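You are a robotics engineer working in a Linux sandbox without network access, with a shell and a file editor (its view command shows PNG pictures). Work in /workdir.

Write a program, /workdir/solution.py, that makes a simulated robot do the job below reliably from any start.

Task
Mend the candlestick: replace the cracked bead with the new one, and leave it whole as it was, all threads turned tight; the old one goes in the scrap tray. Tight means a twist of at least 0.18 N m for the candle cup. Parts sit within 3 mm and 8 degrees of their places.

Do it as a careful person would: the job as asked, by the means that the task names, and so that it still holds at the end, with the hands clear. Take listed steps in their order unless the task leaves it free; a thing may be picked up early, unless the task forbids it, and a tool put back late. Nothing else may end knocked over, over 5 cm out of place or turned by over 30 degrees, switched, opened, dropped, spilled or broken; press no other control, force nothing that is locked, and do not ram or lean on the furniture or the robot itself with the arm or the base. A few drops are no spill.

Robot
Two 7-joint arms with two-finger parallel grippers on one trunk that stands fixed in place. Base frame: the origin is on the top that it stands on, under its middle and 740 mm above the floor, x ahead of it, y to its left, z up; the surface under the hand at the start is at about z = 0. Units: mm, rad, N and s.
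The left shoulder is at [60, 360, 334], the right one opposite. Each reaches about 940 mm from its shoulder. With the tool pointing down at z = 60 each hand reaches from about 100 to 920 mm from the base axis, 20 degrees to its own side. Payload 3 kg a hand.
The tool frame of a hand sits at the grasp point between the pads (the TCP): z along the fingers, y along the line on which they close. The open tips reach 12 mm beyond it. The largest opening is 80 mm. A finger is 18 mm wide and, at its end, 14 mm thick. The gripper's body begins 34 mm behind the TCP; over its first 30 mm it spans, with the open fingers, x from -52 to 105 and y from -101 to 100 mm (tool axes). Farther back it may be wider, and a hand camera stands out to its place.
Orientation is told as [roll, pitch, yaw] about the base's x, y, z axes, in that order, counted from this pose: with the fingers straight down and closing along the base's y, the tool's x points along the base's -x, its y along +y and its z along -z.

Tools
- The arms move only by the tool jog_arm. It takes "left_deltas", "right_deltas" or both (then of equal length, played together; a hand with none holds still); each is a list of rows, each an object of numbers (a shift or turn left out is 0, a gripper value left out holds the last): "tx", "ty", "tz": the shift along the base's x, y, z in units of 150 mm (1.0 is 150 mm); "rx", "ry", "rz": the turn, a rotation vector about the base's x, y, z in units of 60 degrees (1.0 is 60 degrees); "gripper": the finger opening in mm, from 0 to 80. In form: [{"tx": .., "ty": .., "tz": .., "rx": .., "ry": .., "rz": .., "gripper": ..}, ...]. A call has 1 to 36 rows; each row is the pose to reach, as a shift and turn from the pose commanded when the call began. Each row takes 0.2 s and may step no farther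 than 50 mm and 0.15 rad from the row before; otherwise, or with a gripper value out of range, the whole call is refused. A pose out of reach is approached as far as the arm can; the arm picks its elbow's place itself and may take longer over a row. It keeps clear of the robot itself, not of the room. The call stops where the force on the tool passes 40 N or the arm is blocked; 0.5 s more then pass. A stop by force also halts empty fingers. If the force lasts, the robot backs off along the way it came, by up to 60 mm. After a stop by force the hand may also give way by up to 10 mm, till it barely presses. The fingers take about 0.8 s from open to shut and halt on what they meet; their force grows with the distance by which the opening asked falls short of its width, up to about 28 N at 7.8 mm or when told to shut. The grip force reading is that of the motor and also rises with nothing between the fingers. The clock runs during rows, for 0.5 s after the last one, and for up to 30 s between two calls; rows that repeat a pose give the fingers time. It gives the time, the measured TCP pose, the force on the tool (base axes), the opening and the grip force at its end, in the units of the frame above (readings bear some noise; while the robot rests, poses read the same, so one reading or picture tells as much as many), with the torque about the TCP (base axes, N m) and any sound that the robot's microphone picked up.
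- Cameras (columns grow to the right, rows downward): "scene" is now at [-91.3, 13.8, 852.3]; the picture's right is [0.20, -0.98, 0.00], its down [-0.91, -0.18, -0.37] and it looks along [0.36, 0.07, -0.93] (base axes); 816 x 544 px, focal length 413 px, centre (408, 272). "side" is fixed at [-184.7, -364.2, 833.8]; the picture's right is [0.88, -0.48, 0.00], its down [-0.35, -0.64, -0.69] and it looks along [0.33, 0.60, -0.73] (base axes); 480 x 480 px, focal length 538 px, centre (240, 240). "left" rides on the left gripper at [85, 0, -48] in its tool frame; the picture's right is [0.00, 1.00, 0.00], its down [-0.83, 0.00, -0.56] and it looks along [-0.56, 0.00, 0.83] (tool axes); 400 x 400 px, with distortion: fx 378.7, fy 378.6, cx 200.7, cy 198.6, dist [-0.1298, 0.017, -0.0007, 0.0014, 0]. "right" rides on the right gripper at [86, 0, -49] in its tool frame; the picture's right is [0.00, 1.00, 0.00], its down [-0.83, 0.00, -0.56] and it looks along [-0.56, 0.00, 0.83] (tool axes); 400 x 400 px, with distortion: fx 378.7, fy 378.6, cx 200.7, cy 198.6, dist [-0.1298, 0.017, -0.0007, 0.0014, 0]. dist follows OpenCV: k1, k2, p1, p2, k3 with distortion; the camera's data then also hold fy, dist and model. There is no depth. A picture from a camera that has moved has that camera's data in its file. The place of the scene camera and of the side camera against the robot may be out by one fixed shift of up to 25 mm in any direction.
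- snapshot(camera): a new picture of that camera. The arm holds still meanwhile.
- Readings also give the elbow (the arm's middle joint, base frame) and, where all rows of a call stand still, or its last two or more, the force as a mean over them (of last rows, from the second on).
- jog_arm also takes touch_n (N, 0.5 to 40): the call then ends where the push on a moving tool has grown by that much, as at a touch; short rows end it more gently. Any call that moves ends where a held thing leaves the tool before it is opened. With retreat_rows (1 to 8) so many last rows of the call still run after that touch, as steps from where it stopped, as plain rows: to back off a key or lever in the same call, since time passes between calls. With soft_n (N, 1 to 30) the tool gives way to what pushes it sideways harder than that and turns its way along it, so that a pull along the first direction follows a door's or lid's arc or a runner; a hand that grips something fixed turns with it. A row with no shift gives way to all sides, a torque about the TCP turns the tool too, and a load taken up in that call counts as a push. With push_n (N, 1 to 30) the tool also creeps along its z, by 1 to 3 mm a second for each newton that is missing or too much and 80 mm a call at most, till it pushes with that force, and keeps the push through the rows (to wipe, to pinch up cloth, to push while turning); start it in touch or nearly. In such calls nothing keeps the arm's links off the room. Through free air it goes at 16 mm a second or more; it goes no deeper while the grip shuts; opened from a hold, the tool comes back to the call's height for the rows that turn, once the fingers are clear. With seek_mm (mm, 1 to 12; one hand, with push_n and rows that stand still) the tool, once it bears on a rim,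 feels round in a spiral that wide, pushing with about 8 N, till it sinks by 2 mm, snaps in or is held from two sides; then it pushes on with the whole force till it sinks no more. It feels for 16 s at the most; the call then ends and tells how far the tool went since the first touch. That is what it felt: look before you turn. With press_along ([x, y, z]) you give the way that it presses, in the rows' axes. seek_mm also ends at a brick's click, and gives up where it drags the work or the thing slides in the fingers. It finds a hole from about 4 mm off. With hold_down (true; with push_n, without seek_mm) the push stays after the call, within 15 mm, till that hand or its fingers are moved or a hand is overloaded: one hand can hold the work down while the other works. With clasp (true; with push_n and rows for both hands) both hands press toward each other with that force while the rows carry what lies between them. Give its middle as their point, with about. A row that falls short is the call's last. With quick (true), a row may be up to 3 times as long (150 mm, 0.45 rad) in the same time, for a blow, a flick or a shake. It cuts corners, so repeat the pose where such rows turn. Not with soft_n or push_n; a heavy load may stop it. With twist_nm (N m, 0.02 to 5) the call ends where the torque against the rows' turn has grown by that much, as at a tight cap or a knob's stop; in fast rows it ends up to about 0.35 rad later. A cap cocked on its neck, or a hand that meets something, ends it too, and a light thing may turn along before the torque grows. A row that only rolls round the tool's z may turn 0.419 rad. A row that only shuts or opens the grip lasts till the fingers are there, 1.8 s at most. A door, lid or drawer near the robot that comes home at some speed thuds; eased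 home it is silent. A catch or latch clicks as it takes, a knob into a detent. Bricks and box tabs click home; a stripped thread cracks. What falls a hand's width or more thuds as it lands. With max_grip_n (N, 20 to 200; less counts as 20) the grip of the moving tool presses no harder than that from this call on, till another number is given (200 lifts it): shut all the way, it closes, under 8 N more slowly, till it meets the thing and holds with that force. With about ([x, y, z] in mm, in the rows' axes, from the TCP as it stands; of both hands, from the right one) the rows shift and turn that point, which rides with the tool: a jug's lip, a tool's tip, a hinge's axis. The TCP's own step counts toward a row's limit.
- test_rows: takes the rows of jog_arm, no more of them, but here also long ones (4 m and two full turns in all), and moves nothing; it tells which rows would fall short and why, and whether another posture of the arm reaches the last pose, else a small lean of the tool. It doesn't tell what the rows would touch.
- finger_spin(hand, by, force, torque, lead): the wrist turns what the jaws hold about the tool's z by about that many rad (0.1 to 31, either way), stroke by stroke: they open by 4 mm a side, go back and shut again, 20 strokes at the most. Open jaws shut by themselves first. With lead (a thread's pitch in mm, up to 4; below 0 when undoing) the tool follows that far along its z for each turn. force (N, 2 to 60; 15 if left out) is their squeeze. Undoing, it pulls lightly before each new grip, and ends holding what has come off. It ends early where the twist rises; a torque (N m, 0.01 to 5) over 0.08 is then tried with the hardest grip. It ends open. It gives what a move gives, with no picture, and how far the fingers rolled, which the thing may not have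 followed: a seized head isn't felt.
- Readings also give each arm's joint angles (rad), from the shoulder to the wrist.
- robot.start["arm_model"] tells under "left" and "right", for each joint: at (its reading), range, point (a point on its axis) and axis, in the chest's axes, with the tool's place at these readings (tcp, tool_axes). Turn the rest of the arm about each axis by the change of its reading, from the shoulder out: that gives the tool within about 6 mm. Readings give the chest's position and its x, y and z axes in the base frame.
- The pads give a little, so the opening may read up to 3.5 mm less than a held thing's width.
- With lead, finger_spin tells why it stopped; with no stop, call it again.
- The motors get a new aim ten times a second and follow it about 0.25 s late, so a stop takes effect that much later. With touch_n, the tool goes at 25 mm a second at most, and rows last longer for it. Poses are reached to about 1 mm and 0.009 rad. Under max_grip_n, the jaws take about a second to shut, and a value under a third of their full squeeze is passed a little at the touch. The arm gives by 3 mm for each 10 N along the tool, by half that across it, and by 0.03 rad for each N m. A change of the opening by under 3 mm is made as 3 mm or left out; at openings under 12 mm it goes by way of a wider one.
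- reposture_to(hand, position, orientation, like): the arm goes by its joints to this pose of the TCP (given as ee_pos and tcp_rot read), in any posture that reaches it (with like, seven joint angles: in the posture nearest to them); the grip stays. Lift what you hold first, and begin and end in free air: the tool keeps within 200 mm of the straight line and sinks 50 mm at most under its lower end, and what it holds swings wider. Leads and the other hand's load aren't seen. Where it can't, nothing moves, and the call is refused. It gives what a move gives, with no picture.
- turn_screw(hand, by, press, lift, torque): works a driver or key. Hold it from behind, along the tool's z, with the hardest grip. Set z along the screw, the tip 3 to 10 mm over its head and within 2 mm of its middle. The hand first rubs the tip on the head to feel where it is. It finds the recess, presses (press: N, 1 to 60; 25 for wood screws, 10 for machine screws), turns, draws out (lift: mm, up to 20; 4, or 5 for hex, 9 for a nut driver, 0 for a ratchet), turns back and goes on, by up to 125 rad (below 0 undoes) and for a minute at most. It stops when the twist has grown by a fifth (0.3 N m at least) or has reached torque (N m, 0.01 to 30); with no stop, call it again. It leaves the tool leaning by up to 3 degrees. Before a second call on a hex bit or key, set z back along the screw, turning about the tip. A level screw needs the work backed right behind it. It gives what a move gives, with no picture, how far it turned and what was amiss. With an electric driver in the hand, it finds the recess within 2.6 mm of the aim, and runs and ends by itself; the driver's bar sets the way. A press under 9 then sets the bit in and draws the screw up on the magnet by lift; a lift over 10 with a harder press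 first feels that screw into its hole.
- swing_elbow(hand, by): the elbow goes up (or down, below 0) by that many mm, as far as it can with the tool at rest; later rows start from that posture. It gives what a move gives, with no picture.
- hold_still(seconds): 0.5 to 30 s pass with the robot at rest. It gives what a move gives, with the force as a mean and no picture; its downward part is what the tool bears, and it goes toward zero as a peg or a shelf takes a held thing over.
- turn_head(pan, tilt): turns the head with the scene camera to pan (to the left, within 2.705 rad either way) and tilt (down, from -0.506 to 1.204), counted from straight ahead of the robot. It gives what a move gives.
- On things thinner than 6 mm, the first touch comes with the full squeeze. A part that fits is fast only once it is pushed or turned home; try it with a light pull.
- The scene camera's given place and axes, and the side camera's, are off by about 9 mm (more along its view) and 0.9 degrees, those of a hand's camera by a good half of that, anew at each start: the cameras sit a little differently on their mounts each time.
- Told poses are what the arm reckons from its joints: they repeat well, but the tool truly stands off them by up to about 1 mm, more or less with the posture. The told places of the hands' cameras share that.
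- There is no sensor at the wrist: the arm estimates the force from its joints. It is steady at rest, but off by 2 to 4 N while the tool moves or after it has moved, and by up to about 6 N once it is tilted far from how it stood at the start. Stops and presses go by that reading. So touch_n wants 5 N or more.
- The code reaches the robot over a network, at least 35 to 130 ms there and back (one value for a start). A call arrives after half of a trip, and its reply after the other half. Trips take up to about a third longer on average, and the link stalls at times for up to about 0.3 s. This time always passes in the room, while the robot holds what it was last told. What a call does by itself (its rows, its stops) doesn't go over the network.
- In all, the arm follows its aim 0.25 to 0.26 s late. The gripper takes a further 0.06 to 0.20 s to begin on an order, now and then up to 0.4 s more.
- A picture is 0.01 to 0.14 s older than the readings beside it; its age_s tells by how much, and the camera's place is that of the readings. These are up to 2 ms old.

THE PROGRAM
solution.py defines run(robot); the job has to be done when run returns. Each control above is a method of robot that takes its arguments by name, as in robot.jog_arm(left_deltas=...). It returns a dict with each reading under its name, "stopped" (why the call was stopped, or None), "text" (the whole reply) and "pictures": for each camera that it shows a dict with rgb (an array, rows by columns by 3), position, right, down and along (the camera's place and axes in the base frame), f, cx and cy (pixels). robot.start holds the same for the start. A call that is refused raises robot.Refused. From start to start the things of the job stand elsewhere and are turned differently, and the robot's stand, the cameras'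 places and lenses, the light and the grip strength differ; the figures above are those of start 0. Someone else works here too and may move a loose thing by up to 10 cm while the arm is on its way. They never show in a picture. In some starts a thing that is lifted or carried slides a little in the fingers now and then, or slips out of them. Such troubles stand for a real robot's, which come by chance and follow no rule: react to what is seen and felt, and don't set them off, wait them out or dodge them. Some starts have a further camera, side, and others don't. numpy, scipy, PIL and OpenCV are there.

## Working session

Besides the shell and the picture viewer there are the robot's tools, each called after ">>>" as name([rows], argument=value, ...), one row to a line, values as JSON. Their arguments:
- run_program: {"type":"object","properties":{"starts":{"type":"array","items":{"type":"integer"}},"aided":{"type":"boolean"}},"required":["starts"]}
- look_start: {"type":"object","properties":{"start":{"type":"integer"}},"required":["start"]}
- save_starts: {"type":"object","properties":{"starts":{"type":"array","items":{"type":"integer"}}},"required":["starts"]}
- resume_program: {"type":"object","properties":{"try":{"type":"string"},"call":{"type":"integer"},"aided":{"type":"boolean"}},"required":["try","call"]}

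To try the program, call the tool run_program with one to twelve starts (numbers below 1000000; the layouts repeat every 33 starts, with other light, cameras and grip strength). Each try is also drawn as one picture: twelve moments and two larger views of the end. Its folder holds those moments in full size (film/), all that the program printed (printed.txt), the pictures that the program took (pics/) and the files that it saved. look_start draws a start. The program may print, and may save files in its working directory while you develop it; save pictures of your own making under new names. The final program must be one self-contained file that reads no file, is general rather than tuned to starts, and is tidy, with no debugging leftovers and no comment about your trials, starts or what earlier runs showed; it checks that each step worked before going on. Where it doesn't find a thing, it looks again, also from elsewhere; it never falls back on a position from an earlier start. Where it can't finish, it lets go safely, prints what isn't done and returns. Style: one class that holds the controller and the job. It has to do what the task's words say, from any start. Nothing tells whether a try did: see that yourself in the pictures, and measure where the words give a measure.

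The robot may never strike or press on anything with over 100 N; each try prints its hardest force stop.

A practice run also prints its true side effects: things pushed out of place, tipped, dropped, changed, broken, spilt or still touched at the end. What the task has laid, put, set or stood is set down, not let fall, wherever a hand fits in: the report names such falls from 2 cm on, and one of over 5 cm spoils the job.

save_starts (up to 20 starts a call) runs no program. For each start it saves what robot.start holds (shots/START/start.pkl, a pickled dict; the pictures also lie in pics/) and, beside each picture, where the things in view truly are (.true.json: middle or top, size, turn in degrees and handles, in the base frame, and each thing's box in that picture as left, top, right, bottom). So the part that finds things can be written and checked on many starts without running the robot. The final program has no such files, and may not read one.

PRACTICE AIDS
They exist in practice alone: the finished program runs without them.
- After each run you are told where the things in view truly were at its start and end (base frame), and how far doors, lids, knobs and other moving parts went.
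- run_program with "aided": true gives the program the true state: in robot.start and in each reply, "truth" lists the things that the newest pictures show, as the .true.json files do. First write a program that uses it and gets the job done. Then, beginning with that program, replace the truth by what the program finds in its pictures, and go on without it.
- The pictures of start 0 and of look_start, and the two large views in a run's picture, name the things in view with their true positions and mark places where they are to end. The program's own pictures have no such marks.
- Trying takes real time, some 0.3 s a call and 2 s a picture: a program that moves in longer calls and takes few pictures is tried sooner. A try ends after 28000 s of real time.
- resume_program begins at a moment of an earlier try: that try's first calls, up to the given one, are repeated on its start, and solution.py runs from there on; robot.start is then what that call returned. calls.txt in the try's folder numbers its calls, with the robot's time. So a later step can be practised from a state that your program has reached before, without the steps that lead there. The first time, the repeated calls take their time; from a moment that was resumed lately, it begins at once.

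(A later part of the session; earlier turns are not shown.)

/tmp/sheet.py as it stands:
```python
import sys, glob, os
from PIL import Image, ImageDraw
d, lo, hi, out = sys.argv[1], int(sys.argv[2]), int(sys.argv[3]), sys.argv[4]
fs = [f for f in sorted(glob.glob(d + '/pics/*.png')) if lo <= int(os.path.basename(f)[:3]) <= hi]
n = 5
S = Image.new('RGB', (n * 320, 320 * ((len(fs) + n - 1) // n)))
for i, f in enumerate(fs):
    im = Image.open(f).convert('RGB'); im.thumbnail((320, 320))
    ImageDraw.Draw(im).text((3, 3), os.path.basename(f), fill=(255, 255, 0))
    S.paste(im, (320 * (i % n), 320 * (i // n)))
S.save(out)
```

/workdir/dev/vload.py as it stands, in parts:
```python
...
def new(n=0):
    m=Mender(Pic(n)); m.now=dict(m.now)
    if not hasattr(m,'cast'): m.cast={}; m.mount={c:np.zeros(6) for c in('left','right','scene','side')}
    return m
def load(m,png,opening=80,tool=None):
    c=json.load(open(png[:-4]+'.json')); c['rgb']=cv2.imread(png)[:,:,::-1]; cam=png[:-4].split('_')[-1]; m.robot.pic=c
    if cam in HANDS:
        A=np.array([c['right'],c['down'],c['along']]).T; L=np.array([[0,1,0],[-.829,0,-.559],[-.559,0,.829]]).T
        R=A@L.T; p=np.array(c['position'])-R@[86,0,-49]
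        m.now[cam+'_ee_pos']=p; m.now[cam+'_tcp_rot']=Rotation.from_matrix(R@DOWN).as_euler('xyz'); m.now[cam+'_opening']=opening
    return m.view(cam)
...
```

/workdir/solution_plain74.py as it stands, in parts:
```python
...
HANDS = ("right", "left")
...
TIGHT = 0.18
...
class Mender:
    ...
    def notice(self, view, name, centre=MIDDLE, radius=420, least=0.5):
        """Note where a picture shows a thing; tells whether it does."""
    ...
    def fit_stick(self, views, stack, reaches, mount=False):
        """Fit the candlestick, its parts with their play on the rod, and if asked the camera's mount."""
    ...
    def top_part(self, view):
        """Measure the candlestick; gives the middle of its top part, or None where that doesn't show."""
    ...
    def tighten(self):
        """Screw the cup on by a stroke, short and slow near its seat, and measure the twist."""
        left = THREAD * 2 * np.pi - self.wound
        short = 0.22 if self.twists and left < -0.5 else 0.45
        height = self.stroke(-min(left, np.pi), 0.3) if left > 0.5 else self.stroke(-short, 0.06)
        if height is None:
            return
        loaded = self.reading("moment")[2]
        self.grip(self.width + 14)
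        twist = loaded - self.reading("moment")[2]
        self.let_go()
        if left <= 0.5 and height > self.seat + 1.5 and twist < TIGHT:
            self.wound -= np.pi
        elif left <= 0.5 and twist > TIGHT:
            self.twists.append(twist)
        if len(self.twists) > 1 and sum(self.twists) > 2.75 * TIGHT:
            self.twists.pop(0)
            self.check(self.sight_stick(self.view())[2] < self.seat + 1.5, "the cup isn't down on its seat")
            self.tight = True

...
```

>>> run_program(starts=[256,257,258,259,260,261,262,263,264,280,285,287])

```text
start 256: the program ran to its end; ended at 559 s after 350 calls; force stops 0; side effects: none; picture: runs/074_start256/film.png
truly, at the start (base frame, mm): candlestick foot middle [226.0, 109.0, 81.0], turned -94.0 degrees; large bead middle [226.0, 109.0, 51.0], turned -94.0 degrees; bead middle [89.0, -62.0, 18.0], turned 156.0 degrees; flat bead middle [226.0, 109.0, 117.0], turned -94.0 degrees; small bead middle [226.0, 109.0, 140.0], turned -94.0 degrees; candle cup middle [226.0, 109.0, 173.0], turned -94.0 degrees; cracked bead middle [226.0, 109.0, 90.0], turned -94.0 degrees; scrap tray top [199.0, -67.0, 4.0], turned 105.0 degrees; candlestick leaflet middle [462.0, 164.0, 133.0], turned -84.0 degrees
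truly, at the end (base frame, mm): candlestick foot middle [229.0, 119.0, 81.0], turned -113.0 degrees; large bead middle [229.0, 119.0, 51.0], turned -113.0 degrees; bead middle [229.0, 119.0, 90.0], turned 76.0 degrees; flat bead middle [229.0, 119.0, 117.0], turned -98.0 degrees; small bead middle [229.0, 119.0, 140.0], turned 147.0 degrees; candle cup middle [229.0, 119.0, 173.0], turned -132.0 degrees; cracked bead middle [198.0, -67.0, 22.0], turned -17.0 degrees; scrap tray top [199.0, -67.0, 4.0], turned 105.0 degrees; candlestick leaflet middle [462.0, 164.0, 133.0], turned -84.0 degrees
The candlestick is mended.

start 257: the program ran to its end; ended at 580 s after 351 calls; force stops 0; side effects: none; picture: runs/074_start257/film.png
truly, at the start (base frame, mm): candlestick foot middle [266.0, 6.0, 81.0], turned -63.0 degrees; large bead middle [266.0, 6.0, 51.0], turned -63.0 degrees; bead middle [133.0, -25.0, 18.0], turned 178.0 degrees; flat bead middle [266.0, 6.0, 117.0], turned -63.0 degrees; small bead middle [266.0, 6.0, 140.0], turned -63.0 degrees; candle cup middle [266.0, 6.0, 173.0], turned -63.0 degrees; cracked bead middle [266.0, 6.0, 90.0], turned -63.0 degrees; scrap tray top [74.0, -167.0, 4.0], turned -69.0 degrees; candlestick leaflet middle [481.0, 13.0, 133.0], turned -87.0 degrees
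truly, at the end (base frame, mm): candlestick foot middle [269.0, 4.0, 81.0], turned -63.0 degrees; large bead middle [269.0, 4.0, 51.0], turned -63.0 degrees; bead middle [269.0, 5.0, 90.0], turned 159.0 degrees; flat bead middle [270.0, 4.0, 117.0], turned -93.0 degrees; small bead middle [270.0, 4.0, 140.0], turned -61.0 degrees; candle cup middle [269.0, 4.0, 173.0], turned -44.0 degrees; cracked bead middle [72.0, -165.0, 22.0], turned 74.0 degrees; scrap tray top [74.0, -167.0, 4.0], turned -69.0 degrees
The candlestick is mended.

start 258: the program ran to its end; ended at 584 s after 373 calls; force stops 0; side effects: none; picture: runs/074_start258/film.png
truly, at the start (base frame, mm): candlestick foot middle [18.0, -173.0, 81.0], turned 92.0 degrees; large bead middle [18.0, -173.0, 51.0], turned 92.0 degrees; bead middle [108.0, -75.0, 18.0], turned -42.0 degrees; flat bead middle [18.0, -173.0, 117.0], turned 92.0 degrees; small bead middle [18.0, -173.0, 140.0], turned 92.0 degrees; candle cup middle [18.0, -173.0, 173.0], turned 92.0 degrees; cracked bead middle [18.0, -173.0, 90.0], turned 92.0 degrees; scrap tray top [157.0, 52.0, 4.0], turned 109.0 degrees
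truly, at the end (base frame, mm): candlestick foot middle [16.0, -177.0, 81.0], turned 85.0 degrees; large bead middle [16.0, -177.0, 51.0], turned 85.0 degrees; bead middle [16.0, -177.0, 90.0], turned -97.0 degrees; flat bead middle [16.0, -177.0, 117.0], turned 85.0 degrees; small bead middle [16.0, -178.0, 140.0], turned 102.0 degrees; candle cup middle [16.0, -177.0, 173.0], turned -159.0 degrees; cracked bead middle [156.0, 51.0, 22.0], turned 79.0 degrees; scrap tray top [157.0, 52.0, 4.0], turned 109.0 degrees
Trouble: the new bead isn't where it was.
The candlestick is mended.

start 259: the program ran to its end; ended at 567 s after 345 calls; force stops 0; side effects: none; picture: runs/074_start259/film.png
truly, at the start (base frame, mm): candlestick foot middle [257.0, 18.0, 81.0], turned -109.0 degrees; large bead middle [257.0, 18.0, 51.0], turned -109.0 degrees; bead middle [67.0, -121.0, 18.0], turned -68.0 degrees; flat bead middle [257.0, 18.0, 117.0], turned -109.0 degrees; small bead middle [257.0, 18.0, 140.0], turned -109.0 degrees; candle cup middle [257.0, 18.0, 173.0], turned -109.0 degrees; cracked bead middle [257.0, 18.0, 90.0], turned -109.0 degrees; scrap tray top [226.0, -152.0, 4.0], turned -178.0 degrees; candlestick leaflet middle [464.0, 16.0, 133.0], turned -84.0 degrees
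truly, at the end (base frame, mm): candlestick foot middle [260.0, 21.0, 81.0], turned -114.0 degrees; large bead middle [260.0, 21.0, 51.0], turned -114.0 degrees; bead middle [261.0, 20.0, 90.0], turned 45.0 degrees; flat bead middle [261.0, 20.0, 117.0], turned -100.0 degrees; small bead middle [261.0, 20.0, 140.0], turned -136.0 degrees; candle cup middle [260.0, 21.0, 173.0], turned 25.0 degrees; cracked bead middle [226.0, -152.0, 22.0], turned 58.0 degrees; scrap tray top [226.0, -152.0, 4.0], turned -178.0 degrees
The candlestick is mended.

start 260: the program ran to its end; ended at 616 s after 361 calls; force stops 0; side effects: none; picture: runs/074_start260/film.png
truly, at the start (base frame, mm): candlestick foot middle [127.0, 44.0, 81.0], turned -98.0 degrees; large bead middle [127.0, 44.0, 51.0], turned -98.0 degrees; bead middle [160.0, -84.0, 18.0], turned 99.0 degrees; flat bead middle [127.0, 44.0, 117.0], turned -98.0 degrees; small bead middle [127.0, 44.0, 140.0], turned -98.0 degrees; candle cup middle [127.0, 44.0, 173.0], turned -98.0 degrees; cracked bead middle [127.0, 44.0, 90.0], turned -98.0 degrees; scrap tray top [80.0, -191.0, 4.0], turned -98.0 degrees; candlestick leaflet middle [447.0, 148.0, 133.0], turned -83.0 degrees
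truly, at the end (base frame, mm): candlestick foot middle [125.0, 49.0, 81.0], turned -107.0 degrees; large bead middle [125.0, 49.0, 51.0], turned -107.0 degrees; bead middle [125.0, 49.0, 90.0], turned 139.0 degrees; flat bead middle [125.0, 49.0, 117.0], turned 147.0 degrees; small bead middle [125.0, 49.0, 140.0], turned -75.0 degrees; candle cup middle [125.0, 49.0, 173.0], turned -137.0 degrees; cracked bead middle [80.0, -189.0, 22.0], turned -91.0 degrees; scrap tray top [80.0, -191.0, 4.0], turned -98.0 degrees
The candlestick is mended.

start 261: the program ran to its end; ended at 898 s after 584 calls; force stops 0; side effects: none; picture: runs/074_start261/film.png
truly, at the start (base frame, mm): candlestick foot middle [195.0, 108.0, 81.0], turned -124.0 degrees; large bead middle [195.0, 108.0, 51.0], turned -124.0 degrees; bead middle [11.0, -120.0, 18.0], turned -49.0 degrees; flat bead middle [195.0, 108.0, 117.0], turned -124.0 degrees; small bead middle [195.0, 108.0, 140.0], turned -124.0 degrees; candle cup middle [195.0, 108.0, 173.0], turned -124.0 degrees; cracked bead middle [195.0, 108.0, 90.0], turned -124.0 degrees; scrap tray top [197.0, -53.0, 4.0], turned 2.0 degrees; candlestick leaflet middle [403.0, -97.0, 133.0], turned -86.0 degrees; scrap tray middle [197.0, -53.0, 12.0], turned 2.0 degrees
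truly, at the end (base frame, mm): candlestick foot middle [198.0, 107.0, 81.0], turned -126.0 degrees; large bead middle [198.0, 106.0, 51.0], turned -126.0 degrees; bead middle [197.0, 107.0, 90.0], turned -100.0 degrees; flat bead middle [197.0, 107.0, 117.0], turned -95.0 degrees; small bead middle [197.0, 106.0, 140.0], turned 159.0 degrees; candle cup middle [198.0, 107.0, 173.0], turned 118.0 degrees; cracked bead middle [194.0, -54.0, 22.0], turned -59.0 degrees; scrap tray top [197.0, -53.0, 4.0], turned 2.0 degrees
Trouble: the right arm has no clear way there.
The candlestick is mended.

start 262: the program ran to its end; ended at 652 s after 384 calls; force stops 0; side effects: none; picture: runs/074_start262/film.png
truly, at the start (base frame, mm): candlestick foot middle [79.0, 165.0, 81.0], turned -83.0 degrees; large bead middle [79.0, 165.0, 51.0], turned -83.0 degrees; bead middle [210.0, 39.0, 18.0], turned 114.0 degrees; flat bead middle [79.0, 165.0, 117.0], turned -83.0 degrees; small bead middle [79.0, 165.0, 140.0], turned -83.0 degrees; candle cup middle [79.0, 165.0, 173.0], turned -83.0 degrees; cracked bead middle [79.0, 165.0, 90.0], turned -83.0 degrees; scrap tray top [176.0, -115.0, 4.0], turned 58.0 degrees; candlestick leaflet middle [437.0, 3.0, 133.0], turned -85.0 degrees
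truly, at the end (base frame, mm): candlestick foot middle [77.0, 172.0, 81.0], turned -93.0 degrees; large bead middle [77.0, 172.0, 51.0], turned -92.0 degrees; bead middle [77.0, 172.0, 90.0], turned -19.0 degrees; flat bead middle [77.0, 172.0, 117.0], turned -92.0 degrees; small bead middle [77.0, 172.0, 140.0], turned -91.0 degrees; candle cup middle [77.0, 172.0, 173.0], turned -4.0 degrees; cracked bead middle [171.0, -116.0, 22.0], turned -84.0 degrees; scrap tray top [176.0, -115.0, 4.0], turned 58.0 degrees
The candlestick is mended.

start 263: the program ran to its end; ended at 685 s after 407 calls; force stops 0; side effects: none; picture: runs/074_start263/film.png
truly, at the start (base frame, mm): candlestick foot middle [164.0, 113.0, 81.0], turned -89.0 degrees; large bead middle [164.0, 113.0, 51.0], turned -89.0 degrees; bead middle [212.0, -8.0, 18.0], turned -33.0 degrees; flat bead middle [164.0, 113.0, 117.0], turned -89.0 degrees; small bead middle [164.0, 113.0, 140.0], turned -89.0 degrees; candle cup middle [164.0, 113.0, 173.0], turned -89.0 degrees; cracked bead middle [164.0, 113.0, 90.0], turned -89.0 degrees; scrap tray top [46.0, -164.0, 4.0], turned -79.0 degrees; candlestick leaflet middle [458.0, 183.0, 133.0], turned -105.0 degrees
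truly, at the end (base frame, mm): candlestick foot middle [164.0, 117.0, 81.0], turned -93.0 degrees; large bead middle [164.0, 117.0, 51.0], turned -93.0 degrees; bead middle [163.0, 117.0, 90.0], turned 148.0 degrees; flat bead middle [163.0, 116.0, 117.0], turned -146.0 degrees; small bead middle [163.0, 117.0, 140.0], turned -132.0 degrees; candle cup middle [164.0, 117.0, 173.0], turned 101.0 degrees; cracked bead middle [45.0, -165.0, 22.0], turned -103.0 degrees; scrap tray top [46.0, -164.0, 4.0], turned -79.0 degrees; candlestick leaflet middle [458.0, 183.0, 133.0], turned -105.0 degrees
Trouble: the flat bead isn't where it was.
The candlestick is mended.

start 264: the program ran to its end; ended at 661 s after 389 calls; force stops 0; side effects: none; picture: runs/074_start264/film.png
truly, at the start (base frame, mm): candlestick foot middle [265.0, 124.0, 81.0], turned -122.0 degrees; large bead middle [265.0, 124.0, 51.0], turned -122.0 degrees; bead middle [84.0, 128.0, 18.0], turned 9.0 degrees; flat bead middle [265.0, 124.0, 117.0], turned -122.0 degrees; small bead middle [265.0, 124.0, 140.0], turned -122.0 degrees; candle cup middle [265.0, 124.0, 173.0], turned -122.0 degrees; cracked bead middle [265.0, 124.0, 90.0], turned -122.0 degrees; scrap tray top [172.0, -121.0, 4.0], turned 148.0 degrees; candlestick leaflet middle [471.0, 207.0, 133.0], turned -96.0 degrees
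truly, at the end (base frame, mm): candlestick foot middle [265.0, 130.0, 81.0], turned -131.0 degrees; large bead middle [265.0, 130.0, 51.0], turned -131.0 degrees; bead middle [265.0, 130.0, 90.0], turned 89.0 degrees; flat bead middle [265.0, 130.0, 117.0], turned -131.0 degrees; small bead middle [265.0, 130.0, 140.0], turned -20.0 degrees; candle cup middle [265.0, 130.0, 173.0], turned -19.0 degrees; cracked bead middle [171.0, -122.0, 22.0], turned 104.0 degrees; scrap tray top [172.0, -121.0, 4.0], turned 148.0 degrees; candlestick leaflet middle [471.0, 207.0, 133.0], turned -96.0 degrees
Trouble: the small bead has left the fingers.
The candlestick is mended.

start 280: the program ran to its end; ended at 590 s after 354 calls; force stops 0; side effects: none; picture: runs/074_start280/film.png
truly, at the start (base frame, mm): candlestick foot middle [50.0, 183.0, 81.0], turned -75.0 degrees; large bead middle [50.0, 183.0, 51.0], turned -75.0 degrees; bead middle [222.0, 125.0, 18.0], turned -70.0 degrees; flat bead middle [50.0, 183.0, 117.0], turned -75.0 degrees; small bead middle [50.0, 183.0, 140.0], turned -75.0 degrees; candle cup middle [50.0, 183.0, 173.0], turned -75.0 degrees; cracked bead middle [50.0, 183.0, 90.0], turned -75.0 degrees; scrap tray top [145.0, -6.0, 4.0], turned -19.0 degrees; candlestick leaflet middle [413.0, 91.0, 133.0], turned -100.0 degrees
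truly, at the end (base frame, mm): candlestick foot middle [51.0, 187.0, 81.0], turned -87.0 degrees; large bead middle [51.0, 187.0, 51.0], turned -87.0 degrees; bead middle [51.0, 187.0, 90.0], turned 67.0 degrees; flat bead middle [51.0, 187.0, 117.0], turned -91.0 degrees; small bead middle [51.0, 187.0, 140.0], turned -123.0 degrees; candle cup middle [51.0, 187.0, 173.0], turned -46.0 degrees; cracked bead middle [145.0, -7.0, 22.0], turned 31.0 degrees; scrap tray top [145.0, -6.0, 4.0], turned -19.0 degrees
The candlestick is mended.

start 285: the program ran to its end; ended at 628 s after 371 calls; force stops 0; side effects: none; picture: runs/074_start285/film.png
truly, at the start (base frame, mm): candlestick foot middle [127.0, 133.0, 81.0], turned -110.0 degrees; large bead middle [127.0, 133.0, 51.0], turned -110.0 degrees; bead middle [195.0, 21.0, 18.0], turned 37.0 degrees; flat bead middle [127.0, 133.0, 117.0], turned -110.0 degrees; small bead middle [127.0, 133.0, 140.0], turned -110.0 degrees; candle cup middle [127.0, 133.0, 173.0], turned -110.0 degrees; cracked bead middle [127.0, 133.0, 90.0], turned -110.0 degrees; scrap tray top [144.0, -157.0, 4.0], turned -61.0 degrees; candlestick leaflet middle [401.0, 0.0, 133.0], turned -92.0 degrees
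truly, at the end (base frame, mm): candlestick foot middle [122.0, 142.0, 81.0], turned 92.0 degrees; large bead middle [122.0, 142.0, 51.0], turned 92.0 degrees; bead middle [122.0, 142.0, 90.0], turned 161.0 degrees; flat bead middle [122.0, 142.0, 117.0], turned 92.0 degrees; small bead middle [122.0, 142.0, 140.0], turned 77.0 degrees; candle cup middle [122.0, 142.0, 173.0], turned 37.0 degrees; cracked bead middle [141.0, -158.0, 22.0], turned -93.0 degrees; scrap tray top [144.0, -157.0, 4.0], turned -61.0 degrees
The candlestick is mended.

start 287: the program ran to its end; ended at 561 s after 347 calls; force stops 0; side effects: none; picture: runs/074_start287/film.png
truly, at the start (base frame, mm): candlestick foot middle [194.0, 147.0, 81.0], turned -162.0 degrees; large bead middle [194.0, 147.0, 51.0], turned -162.0 degrees; bead middle [166.0, -47.0, 18.0], turned 137.0 degrees; flat bead middle [194.0, 147.0, 117.0], turned -162.0 degrees; small bead middle [194.0, 147.0, 140.0], turned -162.0 degrees; candle cup middle [194.0, 147.0, 173.0], turned -162.0 degrees; cracked bead middle [194.0, 147.0, 90.0], turned -162.0 degrees; scrap tray top [101.0, -177.0, 4.0], turned -121.0 degrees; candlestick leaflet middle [426.0, 146.0, 133.0], turned -98.0 degrees
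truly, at the end (base frame, mm): candlestick foot middle [194.0, 150.0, 81.0], turned -169.0 degrees; large bead middle [194.0, 150.0, 51.0], turned -169.0 degrees; bead middle [194.0, 151.0, 90.0], turned 23.0 degrees; flat bead middle [194.0, 151.0, 117.0], turned -159.0 degrees; small bead middle [194.0, 151.0, 140.0], turned -172.0 degrees; candle cup middle [194.0, 150.0, 173.0], turned 96.0 degrees; cracked bead middle [100.0, -172.0, 22.0], turned -116.0 degrees; scrap tray top [101.0, -177.0, 4.0], turned -121.0 degrees
The candlestick is mended.
```

```bash
cd /workdir; grep -n snapshot runs/074_start285/calls.txt | cut -d: -f2 | awk '{printf "%s@%s ", $1, $2} END {print ""}'; tail -130 runs/074_start285/calls.txt | awk '{printf "%s@%s %s | ", $1, $2, substr($4,1,3)} END {print ""}'; ls runs/074_start285/pics | grep png | tr '\n' ' '; python /tmp/sheet.py runs/074_start285 262 500 /tmp/s285.png
```

```text
6@9.6 12@20.9 14@24.9 16@26.6 20@35.2 22@42.8 32@63.9 42@82.7 52@101.5 62@120.3 72@138.9 82@157.3 92@176.0 100@188.2 106@200.0 114@211.6 116@215.6 125@229.3 131@238.4 135@245.2 144@259.1 150@267.9 154@274.0 162@287.3 164@288.4 170@297.2 173@301.9 182@315.6 191@329.9 195@334.2 203@347.2 210@357.4 214@363.2 223@378.1 230@387.7 233@390.9 241@403.2 247@411.6 249@415.8 260@436.5 271@455.8 282@475.4 293@495.2 304@514.6 314@530.7 324@547.7 334@563.6 356@600.7 365@614.8 
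242@405.7 jog | 243@406.5 jog | 244@408.6 jog | 245@410.0 jog | 246@411.4 jog | 247@411.6 sna | 248@415.6 rep | 249@415.8 sna | 250@417.4 jog | 251@418.3 jog | 252@421.0 jog | 253@422.5 jog | 254@426.1 jog | 255@428.0 jog | 256@428.9 jog | 257@430.3 jog | 258@433.4 rep | 259@436.3 rep | 260@436.5 sna | 261@437.6 jog | 262@438.4 jog | 263@441.1 jog | 264@442.3 jog | 265@446.0 jog | 266@447.4 jog | 267@448.2 jog | 268@449.7 jog | 269@452.8 rep | 270@455.7 rep | 271@455.8 sna | 272@456.9 jog | 273@457.8 jog | 274@460.5 jog | 275@461.7 jog | 276@465.3 jog | 277@467.0 jog | 278@467.8 jog | 279@469.2 jog | 280@472.3 rep | 281@475.3 rep | 282@475.4 sna | 283@476.5 jog | 284@477.4 jog | 285@480.1 jog | 286@481.3 jog | 287@484.9 jog | 288@486.8 jog | 289@487.6 jog | 290@489.0 jog | 291@492.1 rep | 292@495.0 rep | 293@495.2 sna | 294@496.3 jog | 295@497.1 jog | 296@499.8 jog | 297@500.9 jog | 298@504.5 jog | 299@506.1 jog | 300@507.0 jog | 301@508.4 jog | 302@511.5 rep | 303@514.4 rep | 304@514.6 sna | 305@515.7 jog | 306@516.6 jog | 307@519.3 jog | 308@520.8 jog | 309@524.4 jog | 310@526.0 jog | 311@526.9 jog | 312@528.3 jog | 313@530.6 rep | 314@530.7 sna | 315@531.9 jog | 316@532.7 jog | 317@535.4 jog | 318@536.4 jog | 319@539.5 jog | 320@540.9 jog | 321@541.7 jog | 322@543.2 jog | 323@547.5 rep | 324@547.7 sna | 325@549.3 jog | 326@550.1 jog | 327@552.8 jog | 328@554.1 jog | 329@557.4 jog | 330@559.0 jog | 331@559.8 jog | 332@561.3 jog | 333@563.5 rep | 334@563.6 sna | 335@564.8 jog | 336@565.6 jog | 337@568.3 jog | 338@569.4 jog | 339@572.4 jog | 340@573.8 jog | 341@574.6 jog | 342@576.3 jog | 343@578.2 rep | 344@580.1 rep | 345@582.0 rep | 346@583.9 rep | 347@585.8 rep | 348@587.7 rep | 349@589.5 rep | 350@591.4 rep | 351@593.3 rep | 352@595.1 rep | 353@597.5 rep | 354@599.1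 rep | 355@600.6 rep | 356@600.7 sna | 357@602.3 jog | 358@603.1 jog | 359@605.8 jog | 360@607.5 jog | 361@610.6 jog | 362@612.4 jog | 363@613.3 jog | 364@614.7 jog | 365@614.8 sna | 366@618.1 rep | 367@619.8 rep | 368@621.4 rep | 369@623.5 rep | 370@625.7 rep | 371@627.5 rep | 
000_left.png 000_right.png 000_scene.png 000_side.png 007_scene.png 015_right.png 017_right.png 020_right.png 025_right.png 028_right.png 041_right.png 054_right.png 067_right.png 080_right.png 093_right.png 105_right.png 116_right.png 126_right.png 133_right.png 142_right.png 144_right.png 154_right.png 161_right.png 165_right.png 175_right.png 182_right.png 186_right.png 195_right.png 197_right.png 204_right.png 207_right.png 217_right.png 227_right.png 231_right.png 240_right.png 247_right.png 251_right.png 261_right.png 269_right.png 272_right.png 280_right.png 287_right.png 289_right.png 301_right.png 313_right.png 324_right.png 336_right.png 348_right.png 358_right.png 369_right.png 380_right.png 403_right.png 412_right.png 
```

View /tmp/s285.png

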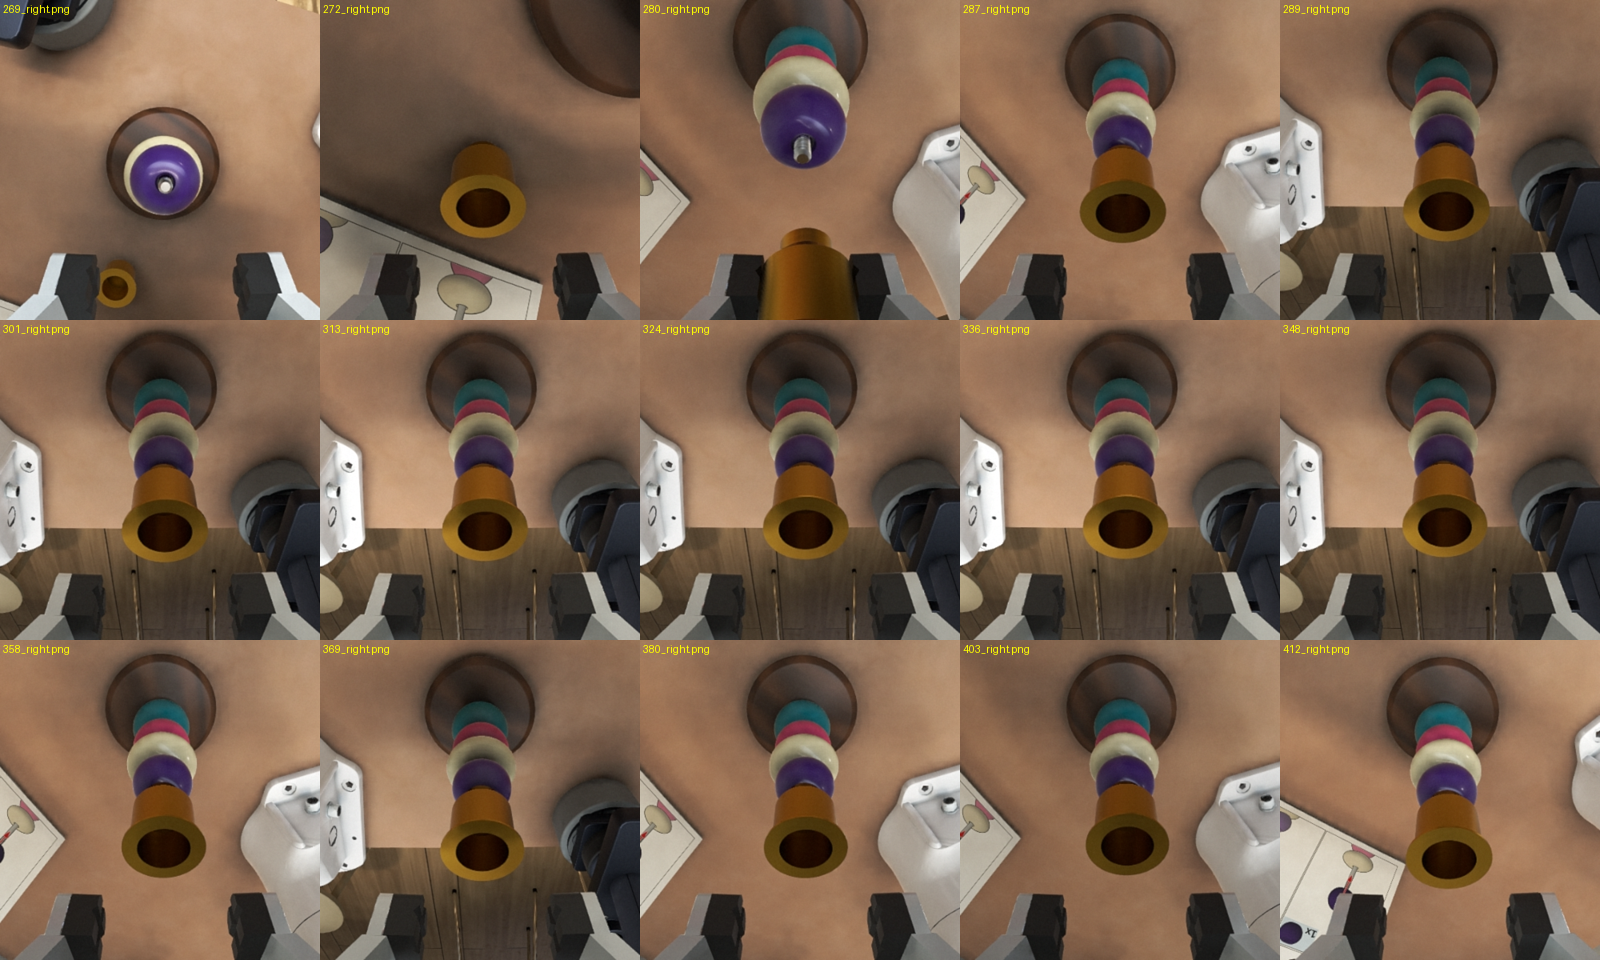

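```bash
cd /workdir/dev; cat > t57.py <<'E'
from vload import *
np.set_printoptions(precision=1,suppress=True)
def job(d):
    fs=[f for f in sorted(glob.glob(d+'/pics/*.png')) if '/000_' not in f and f[:-4].split('_')[-1] in HANDS]
    cam=fs[-1][:-4].split('_')[-1]; fs=[f for f in fs if f.endswith(cam+'.png')]
    m=new(0); m.hand=cam; vs=[load(m,g) for g in fs[:4]]; m.notice(vs[0],'stick')
    for _ in range(3):
        b,sup=m.fit_stick(vs,m.stack,(24,14,8,4,2.5),mount=True); m.stick=b[0][1]
    out=[]
    for f in fs[4:6]+fs[-11:]:
        r=m.top_part(load(m,f,50)); out.append(f"{os.path.basename(f)[:3]}:{'-' if r is None else round(r[2],1)}")
    return d[-12:]+' '+' '.join(out)
from multiprocessing import Pool
for o in Pool(2).imap(job,sorted(glob.glob('/workdir/runs/074_*'))[::-1]): print(o,flush=True)
E
timeout 300 python t57.py
```

```text
074_start287 026:173.9 037:174.2 289:- 296:177.1 299:176.9 311:176.6 323:176.0 334:175.3 346:174.9 358:174.4 368:173.9 379:174.1 388:174.0
074_start285 028:173.3 041:173.6 289:177.8 301:177.5 313:177.0 324:176.4 336:175.9 348:175.4 358:175.1 369:174.9 380:174.8 403:173.5 412:173.7
074_start280 035:173.6 048:173.9 289:- 295:176.7 298:176.6 311:176.1 324:175.5 337:175.2 350:174.7 362:174.0 374:173.6 384:173.9 394:173.8
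074_start264 026:173.7 037:173.9 332:- 340:176.5 343:176.5 354:176.1 366:175.6 378:175.3 389:174.6 401:174.2 411:173.7 422:173.7 431:173.8
074_start263 026:174.3 039:174.4 353:- 359:177.5 362:177.4 373:177.0 385:176.5 397:176.0 408:175.5 420:174.9 430:174.3 441:174.5 450:174.3
074_start262 033:173.8 046:174.2 317:177.0 320:177.0 332:176.6 346:176.1 357:175.3 370:175.0 383:174.4 394:173.9 405:173.8 415:173.6 425:173.8multiprocessing.pool.RemoteTraceback: 
"""
Traceback (most recent call last):
  File "/workdir/dev/t57.py", line 8, in job
    b,sup=m.fit_stick(vs,m.stack,(24,14,8,4,2.5),mount=True); m.stick=b[0][1]
          ~~~~~~~~~~~^^^^^^^^^^^^^^^^^^^^^^^^^^^^^^^^^^^^^^^
  File "<string>", line 956, in fit_stick
  File "<string>", line 763, in fit
  File "<string>", line 949, in build
TypeError: unsupported operand type(s) for +: 'NoneType' and 'list'
"""

The above exception was the direct cause of the following exception:

Traceback (most recent call last):
  File "/workdir/dev/t57.py", line 14, in <module>
    for o in Pool(2).imap(job,sorted(glob.glob('/workdir/runs/074_*'))[::-1]): print(o,flush=True)
             ~~~~~~~~~~~~^^^^^^^^^^^^^^^^^^^^^^^^^^^^^^^^^^^^^^^^^^^^^^^^^^^^
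TypeError: unsupported operand type(s) for +: 'NoneType' and 'list'
```

```bash
cd /workdir; python - <<'E'
p='src/e_job.py'
s=open(p).read()
old="        if left <= 0.5 and height > self.seat + 1.5 and twist < TIGHT:\n"
new="        if left < -0.7 and height > self.seat + 1.5 and twist < TIGHT:\n"
assert s.count(old)==1
open(p,'w').write(s.replace(old,new))
E
cat src/*.py > solution.py; cp solution.py solution_plain75.py; diff solution.py solution_plain74.py; cd dev; timeout 200 python mock.py 0 21 | cut -c1-200
```

```text
1461c1461
<         if left < -0.7 and height > self.seat + 1.5 and twist < TIGHT:
---
>         if left <= 0.5 and height > self.seat + 1.5 and twist < TIGHT:
21 OK [127. 133.] [195.  21.] r calls 312 path 60 flips 0 limit 0 tr 0 10s parks 3 [(270, 300), (240, -90), (300, -330), (144, -157)] 
0 OK [265. 124.] [ 84. 128.] r calls 310 path 52 flips 0 limit 0 tr 0 14s parks 3 [(240, 0), (330, -90), (330, -210), (172, -121)] 
```

>>> run_program(starts=[265,266,267,268,269,270,271,272,273,274,275,318])

```text
start 265: the program ran to its end; ended at 563 s after 337 calls; force stops 0; side effects: none; picture: runs/075_start265/film.png
truly, at the start (base frame, mm): candlestick foot middle [189.0, 42.0, 81.0], turned -105.0 degrees; large bead middle [189.0, 42.0, 51.0], turned -105.0 degrees; bead middle [247.0, -98.0, 18.0], turned 39.0 degrees; flat bead middle [189.0, 42.0, 117.0], turned -105.0 degrees; small bead middle [189.0, 42.0, 140.0], turned -105.0 degrees; candle cup middle [189.0, 42.0, 173.0], turned -105.0 degrees; cracked bead middle [189.0, 42.0, 90.0], turned -105.0 degrees; scrap tray top [43.0, -156.0, 4.0], turned -82.0 degrees; candlestick leaflet middle [428.0, 24.0, 133.0], turned -79.0 degrees
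truly, at the end (base frame, mm): candlestick foot middle [190.0, 41.0, 81.0], turned -106.0 degrees; large bead middle [190.0, 41.0, 51.0], turned -106.0 degrees; bead middle [190.0, 41.0, 90.0], turned -38.0 degrees; flat bead middle [190.0, 41.0, 117.0], turned -135.0 degrees; small bead middle [190.0, 41.0, 140.0], turned -77.0 degrees; candle cup middle [190.0, 41.0, 173.0], turned 54.0 degrees; cracked bead middle [42.0, -156.0, 22.0], turned -179.0 degrees; scrap tray top [43.0, -156.0, 4.0], turned -82.0 degrees
The candlestick is mended.

start 266: the program ran to its end; ended at 544 s after 331 calls; force stops 0; side effects: none; picture: runs/075_start266/film.png
truly, at the start (base frame, mm): candlestick foot middle [53.0, -144.0, 81.0], turned -59.0 degrees; large bead middle [53.0, -144.0, 51.0], turned -59.0 degrees; bead middle [268.0, -89.0, 18.0], turned -3.0 degrees; flat bead middle [53.0, -144.0, 117.0], turned -59.0 degrees; small bead middle [53.0, -144.0, 140.0], turned -59.0 degrees; candle cup middle [53.0, -144.0, 173.0], turned -59.0 degrees; cracked bead middle [53.0, -144.0, 90.0], turned -59.0 degrees; scrap tray top [230.0, -318.0, 4.0], turned -62.0 degrees; candlestick leaflet middle [427.0, -97.0, 133.0], turned -92.0 degrees
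truly, at the end (base frame, mm): candlestick foot middle [50.0, -147.0, 81.0], turned -63.0 degrees; large bead middle [50.0, -147.0, 51.0], turned -63.0 degrees; bead middle [49.0, -147.0, 90.0], turned 140.0 degrees; flat bead middle [49.0, -146.0, 117.0], turned -48.0 degrees; small bead middle [50.0, -146.0, 140.0], turned -56.0 degrees; candle cup middle [50.0, -147.0, 173.0], turned 71.0 degrees; cracked bead middle [225.0, -303.0, 22.0], turned -102.0 degrees; scrap tray top [230.0, -318.0, 4.0], turned -62.0 degrees; scrap tray middle [230.0, -318.0, 12.0], turned -62.0 degrees
The candlestick is mended.

start 267: the program ran to its end; ended at 541 s after 339 calls; force stops 0; side effects: none; picture: runs/075_start267/film.png
truly, at the start (base frame, mm): candlestick foot middle [264.0, -37.0, 81.0], turned -124.0 degrees; large bead middle [264.0, -37.0, 51.0], turned -124.0 degrees; bead middle [222.0, -159.0, 18.0], turned 121.0 degrees; flat bead middle [264.0, -37.0, 117.0], turned -124.0 degrees; small bead middle [264.0, -37.0, 140.0], turned -124.0 degrees; candle cup middle [264.0, -37.0, 173.0], turned -124.0 degrees; cracked bead middle [264.0, -37.0, 90.0], turned -124.0 degrees; scrap tray top [61.0, -137.0, 4.0], turned -71.0 degrees; candlestick leaflet middle [482.0, 93.0, 133.0], turned -81.0 degrees
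truly, at the end (base frame, mm): candlestick foot middle [264.0, -45.0, 81.0], turned -130.0 degrees; large bead middle [264.0, -45.0, 51.0], turned -130.0 degrees; bead middle [264.0, -44.0, 90.0], turned 66.0 degrees; flat bead middle [264.0, -44.0, 117.0], turned -100.0 degrees; small bead middle [264.0, -44.0, 140.0], turned -113.0 degrees; candle cup middle [264.0, -45.0, 173.0], turned 3.0 degrees; cracked bead middle [58.0, -138.0, 22.0], turned -30.0 degrees; scrap tray top [61.0, -137.0, 4.0], turned -71.0 degrees
The candlestick is mended.

start 268: the program ran to its end; ended at 622 s after 390 calls; force stops 0; side effects: none; picture: runs/075_start268/film.png
truly, at the start (base frame, mm): candlestick foot middle [184.0, 111.0, 81.0], turned -17.0 degrees; large bead middle [184.0, 111.0, 51.0], turned -17.0 degrees; bead middle [155.0, -8.0, 18.0], turned 24.0 degrees; flat bead middle [184.0, 111.0, 117.0], turned -17.0 degrees; small bead middle [184.0, 111.0, 140.0], turned -17.0 degrees; candle cup middle [184.0, 111.0, 173.0], turned -17.0 degrees; cracked bead middle [184.0, 111.0, 90.0], turned -17.0 degrees; scrap tray top [154.0, -183.0, 4.0], turned 67.0 degrees; candlestick leaflet middle [403.0, 108.0, 133.0], turned -102.0 degrees
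truly, at the end (base frame, mm): candlestick foot middle [182.0, 128.0, 81.0], turned -44.0 degrees; large bead middle [182.0, 128.0, 51.0], turned -43.0 degrees; bead middle [181.0, 127.0, 90.0], turned 114.0 degrees; flat bead middle [182.0, 127.0, 117.0], turned -74.0 degrees; small bead middle [181.0, 127.0, 140.0], turned -53.0 degrees; candle cup middle [182.0, 128.0, 173.0], turned 34.0 degrees; cracked bead middle [151.0, -182.0, 22.0], turned -74.0 degrees; scrap tray top [154.0, -183.0, 4.0], turned 67.0 degrees
The candlestick is mended.

start 269: the program ran to its end; ended at 586 s after 349 calls; force stops 0; side effects: none; picture: runs/075_start269/film.png
truly, at the start (base frame, mm): candlestick foot middle [277.0, -24.0, 81.0], turned -83.0 degrees; large bead middle [277.0, -24.0, 51.0], turned -83.0 degrees; bead middle [185.0, 107.0, 18.0], turned -81.0 degrees; flat bead middle [277.0, -24.0, 117.0], turned -83.0 degrees; small bead middle [277.0, -24.0, 140.0], turned -83.0 degrees; candle cup middle [277.0, -24.0, 173.0], turned -83.0 degrees; cracked bead middle [277.0, -24.0, 90.0], turned -83.0 degrees; scrap tray top [102.0, -164.0, 4.0], turned 177.0 degrees; candlestick leaflet middle [497.0, 57.0, 133.0], turned -88.0 degrees
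truly, at the end (base frame, mm): candlestick foot middle [279.0, -27.0, 81.0], turned -87.0 degrees; large bead middle [279.0, -27.0, 51.0], turned -87.0 degrees; bead middle [279.0, -27.0, 90.0], turned -179.0 degrees; flat bead middle [279.0, -27.0, 117.0], turned -102.0 degrees; small bead middle [279.0, -27.0, 140.0], turned -77.0 degrees; candle cup middle [279.0, -27.0, 173.0], turned -26.0 degrees; cracked bead middle [102.0, -165.0, 22.0], turned 174.0 degrees; scrap tray top [102.0, -164.0, 4.0], turned 177.0 degrees
The candlestick is mended.

start 270: the program ran to its end; ended at 661 s after 390 calls; force stops 0; side effects: none; picture: runs/075_start270/film.png
truly, at the start (base frame, mm): candlestick foot middle [177.0, 141.0, 81.0], turned -165.0 degrees; large bead middle [177.0, 141.0, 51.0], turned -165.0 degrees; bead middle [18.0, 92.0, 18.0], turned 170.0 degrees; flat bead middle [177.0, 141.0, 117.0], turned -165.0 degrees; small bead middle [177.0, 141.0, 140.0], turned -165.0 degrees; candle cup middle [177.0, 141.0, 173.0], turned -165.0 degrees; cracked bead middle [177.0, 141.0, 90.0], turned -165.0 degrees; scrap tray top [139.0, -86.0, 4.0], turned -5.0 degrees; candlestick leaflet middle [404.0, 216.0, 133.0], turned -99.0 degrees
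truly, at the end (base frame, mm): candlestick foot middle [175.0, 161.0, 81.0], turned 179.0 degrees; large bead middle [175.0, 161.0, 51.0], turned 179.0 degrees; bead middle [175.0, 161.0, 90.0], turned 130.0 degrees; flat bead middle [175.0, 160.0, 117.0], turned 180.0 degrees; small bead middle [175.0, 161.0, 140.0], turned 165.0 degrees; candle cup middle [175.0, 161.0, 173.0], turned 80.0 degrees; cracked bead middle [138.0, -85.0, 22.0], turned 70.0 degrees; scrap tray top [139.0, -86.0, 4.0], turned -5.0 degrees; candlestick leaflet middle [404.0, 216.0, 133.0], turned -99.0 degrees
The candlestick is mended.

start 271: the program ran to its end; ended at 624 s after 386 calls; force stops 0; side effects: none; picture: runs/075_start271/film.png
truly, at the start (base frame, mm): candlestick foot middle [215.0, 126.0, 81.0], turned -154.0 degrees; large bead middle [215.0, 126.0, 51.0], turned -154.0 degrees; bead middle [90.0, -3.0, 18.0], turned 27.0 degrees; flat bead middle [215.0, 126.0, 117.0], turned -154.0 degrees; small bead middle [215.0, 126.0, 140.0], turned -154.0 degrees; candle cup middle [215.0, 126.0, 173.0], turned -154.0 degrees; cracked bead middle [215.0, 126.0, 90.0], turned -154.0 degrees; scrap tray top [40.0, -154.0, 4.0], turned -58.0 degrees; candlestick leaflet middle [440.0, 206.0, 133.0], turned -87.0 degrees
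truly, at the end (base frame, mm): candlestick foot middle [212.0, 135.0, 81.0], turned -172.0 degrees; large bead middle [212.0, 135.0, 51.0], turned -172.0 degrees; bead middle [212.0, 135.0, 90.0], turned 104.0 degrees; flat bead middle [212.0, 136.0, 117.0], turned 68.0 degrees; small bead middle [212.0, 136.0, 140.0], turned 143.0 degrees; candle cup middle [212.0, 135.0, 173.0], turned -53.0 degrees; cracked bead middle [50.0, -171.0, 22.0], turned -137.0 degrees; scrap tray top [40.0, -154.0, 4.0], turned -58.0 degrees; candlestick leaflet middle [440.0, 206.0, 133.0], turned -87.0 degrees
The candlestick is mended.

start 272: the program ran to its end; ended at 873 s after 595 calls; force stops 0; side effects: none; picture: runs/075_start272/film.png
truly, at the start (base frame, mm): candlestick foot middle [164.0, 241.0, 81.0], turned -118.0 degrees; large bead middle [164.0, 241.0, 51.0], turned -118.0 degrees; bead middle [91.0, 43.0, 18.0], turned 16.0 degrees; flat bead middle [164.0, 241.0, 117.0], turned -118.0 degrees; small bead middle [164.0, 241.0, 140.0], turned -118.0 degrees; candle cup middle [164.0, 241.0, 173.0], turned -118.0 degrees; cracked bead middle [164.0, 241.0, 90.0], turned -118.0 degrees; scrap tray top [179.0, -139.0, 4.0], turned 116.0 degrees; candlestick leaflet middle [475.0, 83.0, 133.0], turned -78.0 degrees
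truly, at the end (base frame, mm): candlestick foot middle [177.0, 261.0, 81.0], turned -172.0 degrees; large bead middle [177.0, 261.0, 51.0], turned -172.0 degrees; bead middle [177.0, 261.0, 90.0], turned -57.0 degrees; flat bead middle [177.0, 262.0, 117.0], turned -168.0 degrees; small bead middle [177.0, 262.0, 140.0], turned -179.0 degrees; candle cup middle [177.0, 261.0, 173.0], turned 7.0 degrees; cracked bead middle [178.0, -140.0, 22.0], turned -39.0 degrees; scrap tray top [179.0, -139.0, 4.0], turned 116.0 degrees
The candlestick is mended.

start 273: the program ran to its end; ended at 590 s after 353 calls; force stops 0; side effects: none; picture: runs/075_start273/film.png
truly, at the start (base frame, mm): candlestick foot middle [100.0, 134.0, 81.0], turned -60.0 degrees; large bead middle [100.0, 134.0, 51.0], turned -60.0 degrees; bead middle [124.0, 26.0, 18.0], turned -3.0 degrees; flat bead middle [100.0, 134.0, 117.0], turned -60.0 degrees; small bead middle [100.0, 134.0, 140.0], turned -60.0 degrees; candle cup middle [100.0, 134.0, 173.0], turned -60.0 degrees; cracked bead middle [100.0, 134.0, 90.0], turned -60.0 degrees; scrap tray top [58.0, -150.0, 4.0], turned -111.0 degrees; candlestick leaflet middle [437.0, 128.0, 133.0], turned -102.0 degrees
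truly, at the end (base frame, mm): candlestick foot middle [96.0, 144.0, 81.0], turned -76.0 degrees; large bead middle [96.0, 144.0, 51.0], turned -76.0 degrees; bead middle [96.0, 144.0, 90.0], turned 24.0 degrees; flat bead middle [96.0, 143.0, 117.0], turned -105.0 degrees; small bead middle [95.0, 144.0, 140.0], turned -92.0 degrees; candle cup middle [96.0, 144.0, 173.0], turned 70.0 degrees; cracked bead middle [61.0, -147.0, 22.0], turned -57.0 degrees; scrap tray top [58.0, -150.0, 4.0], turned -111.0 degrees
The candlestick is mended.

start 274: the program ran to its end; ended at 601 s after 366 calls; force stops 0; side effects: none; picture: runs/075_start274/film.png
truly, at the start (base frame, mm): candlestick foot middle [156.0, 127.0, 81.0], turned -58.0 degrees; large bead middle [156.0, 127.0, 51.0], turned -58.0 degrees; bead middle [108.0, -20.0, 18.0], turned 134.0 degrees; flat bead middle [156.0, 127.0, 117.0], turned -58.0 degrees; small bead middle [156.0, 127.0, 140.0], turned -58.0 degrees; candle cup middle [156.0, 127.0, 173.0], turned -58.0 degrees; cracked bead middle [156.0, 127.0, 90.0], turned -58.0 degrees; scrap tray top [144.0, -161.0, 4.0], turned -58.0 degrees; candlestick leaflet middle [374.0, 209.0, 133.0], turned -94.0 degrees
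truly, at the end (base frame, mm): candlestick foot middle [155.0, 133.0, 81.0], turned -70.0 degrees; large bead middle [155.0, 133.0, 51.0], turned -70.0 degrees; bead middle [155.0, 133.0, 90.0], turned 157.0 degrees; flat bead middle [155.0, 133.0, 117.0], turned -71.0 degrees; small bead middle [155.0, 133.0, 140.0], turned -69.0 degrees; candle cup middle [155.0, 133.0, 173.0], turned -145.0 degrees; cracked bead middle [141.0, -163.0, 22.0], turned -101.0 degrees; scrap tray top [144.0, -161.0, 4.0], turned -58.0 degrees; candlestick leaflet middle [374.0, 209.0, 133.0], turned -94.0 degrees
The candlestick is mended.

start 275: the program ran to its end; ended at 517 s after 329 calls; force stops 0; side effects: none; picture: runs/075_start275/film.png
truly, at the start (base frame, mm): candlestick foot middle [237.0, -67.0, 81.0], turned -139.0 degrees; large bead middle [237.0, -67.0, 51.0], turned -139.0 degrees; bead middle [45.0, -158.0, 18.0], turned -17.0 degrees; flat bead middle [237.0, -67.0, 117.0], turned -139.0 degrees; small bead middle [237.0, -67.0, 140.0], turned -139.0 degrees; candle cup middle [237.0, -67.0, 173.0], turned -139.0 degrees; cracked bead middle [237.0, -67.0, 90.0], turned -139.0 degrees; scrap tray top [211.0, -224.0, 4.0], turned -9.0 degrees; candlestick leaflet middle [505.0, -84.0, 133.0], turned -89.0 degrees
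truly, at the end (base frame, mm): candlestick foot middle [240.0, -67.0, 81.0], turned -144.0 degrees; large bead middle [240.0, -67.0, 51.0], turned -144.0 degrees; bead middle [240.0, -67.0, 90.0], turned -82.0 degrees; flat bead middle [240.0, -67.0, 117.0], turned 161.0 degrees; small bead middle [240.0, -67.0, 140.0], turned -143.0 degrees; candle cup middle [240.0, -67.0, 173.0], turned 21.0 degrees; cracked bead middle [213.0, -225.0, 22.0], turned 56.0 degrees; scrap tray top [211.0, -224.0, 4.0], turned -9.0 degrees; scrap tray middle [211.0, -224.0, 12.0], turned -9.0 degrees
The candlestick is mended.

start 318: the program ran to its end; ended at 552 s after 342 calls; force stops 0; side effects: none; picture: runs/075_start318/film.png
truly, at the start (base frame, mm): candlestick foot middle [127.0, 133.0, 81.0], turned -110.0 degrees; large bead middle [127.0, 133.0, 51.0], turned -110.0 degrees; bead middle [195.0, 21.0, 18.0], turned 37.0 degrees; flat bead middle [127.0, 133.0, 117.0], turned -110.0 degrees; small bead middle [127.0, 133.0, 140.0], turned -110.0 degrees; candle cup middle [127.0, 133.0, 173.0], turned -110.0 degrees; cracked bead middle [127.0, 133.0, 90.0], turned -110.0 degrees; scrap tray top [144.0, -157.0, 4.0], turned -61.0 degrees; candlestick leaflet middle [401.0, 0.0, 133.0], turned -92.0 degrees
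truly, at the end (base frame, mm): candlestick foot middle [126.0, 139.0, 81.0], turned -121.0 degrees; large bead middle [126.0, 139.0, 51.0], turned -121.0 degrees; bead middle [125.0, 139.0, 90.0], turned -54.0 degrees; flat bead middle [126.0, 139.0, 117.0], turned -122.0 degrees; small bead middle [126.0, 139.0, 140.0], turned -130.0 degrees; candle cup middle [126.0, 139.0, 173.0], turned -165.0 degrees; cracked bead middle [140.0, -159.0, 22.0], turned -78.0 degrees; scrap tray top [144.0, -157.0, 4.0], turned -61.0 degrees
The candlestick is mended.
```

```bash
cd /workdir; cat src/*.py dev/log.py > solution.py; tail -12 dev/log.py
```

```text
    with open("log.txt", "w") as f, contextlib.redirect_stdout(f): run_logged(robot)
    lines = open("log.txt").read().split("\n")
    for k, n in collections.Counter(l for l in lines if l.startswith(("Trouble", "Not done", "The candle", "Traceback"))).items(): print(n, k[:90])
def run_logged(robot):
    spy = Spy(robot); m = spy.m = Mender(spy)
    try:
        if "prepare" in globals(): prepare(m)
        m.run()
    except Exception: traceback.print_exc(file=__import__("sys").stdout)
    finally:
        print("slide errors", np.percentile(abs(np.array(spy.errs + [np.zeros(3)])), [68, 95], axis=0).round(2).tolist())
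        print("END t", spy.clock, "calls", spy.n, "pics", spy.pics, {k: spy.show(k) for k in TRUE}); pickle.dump(spy.recs, open("data.pkl", "wb"))
```

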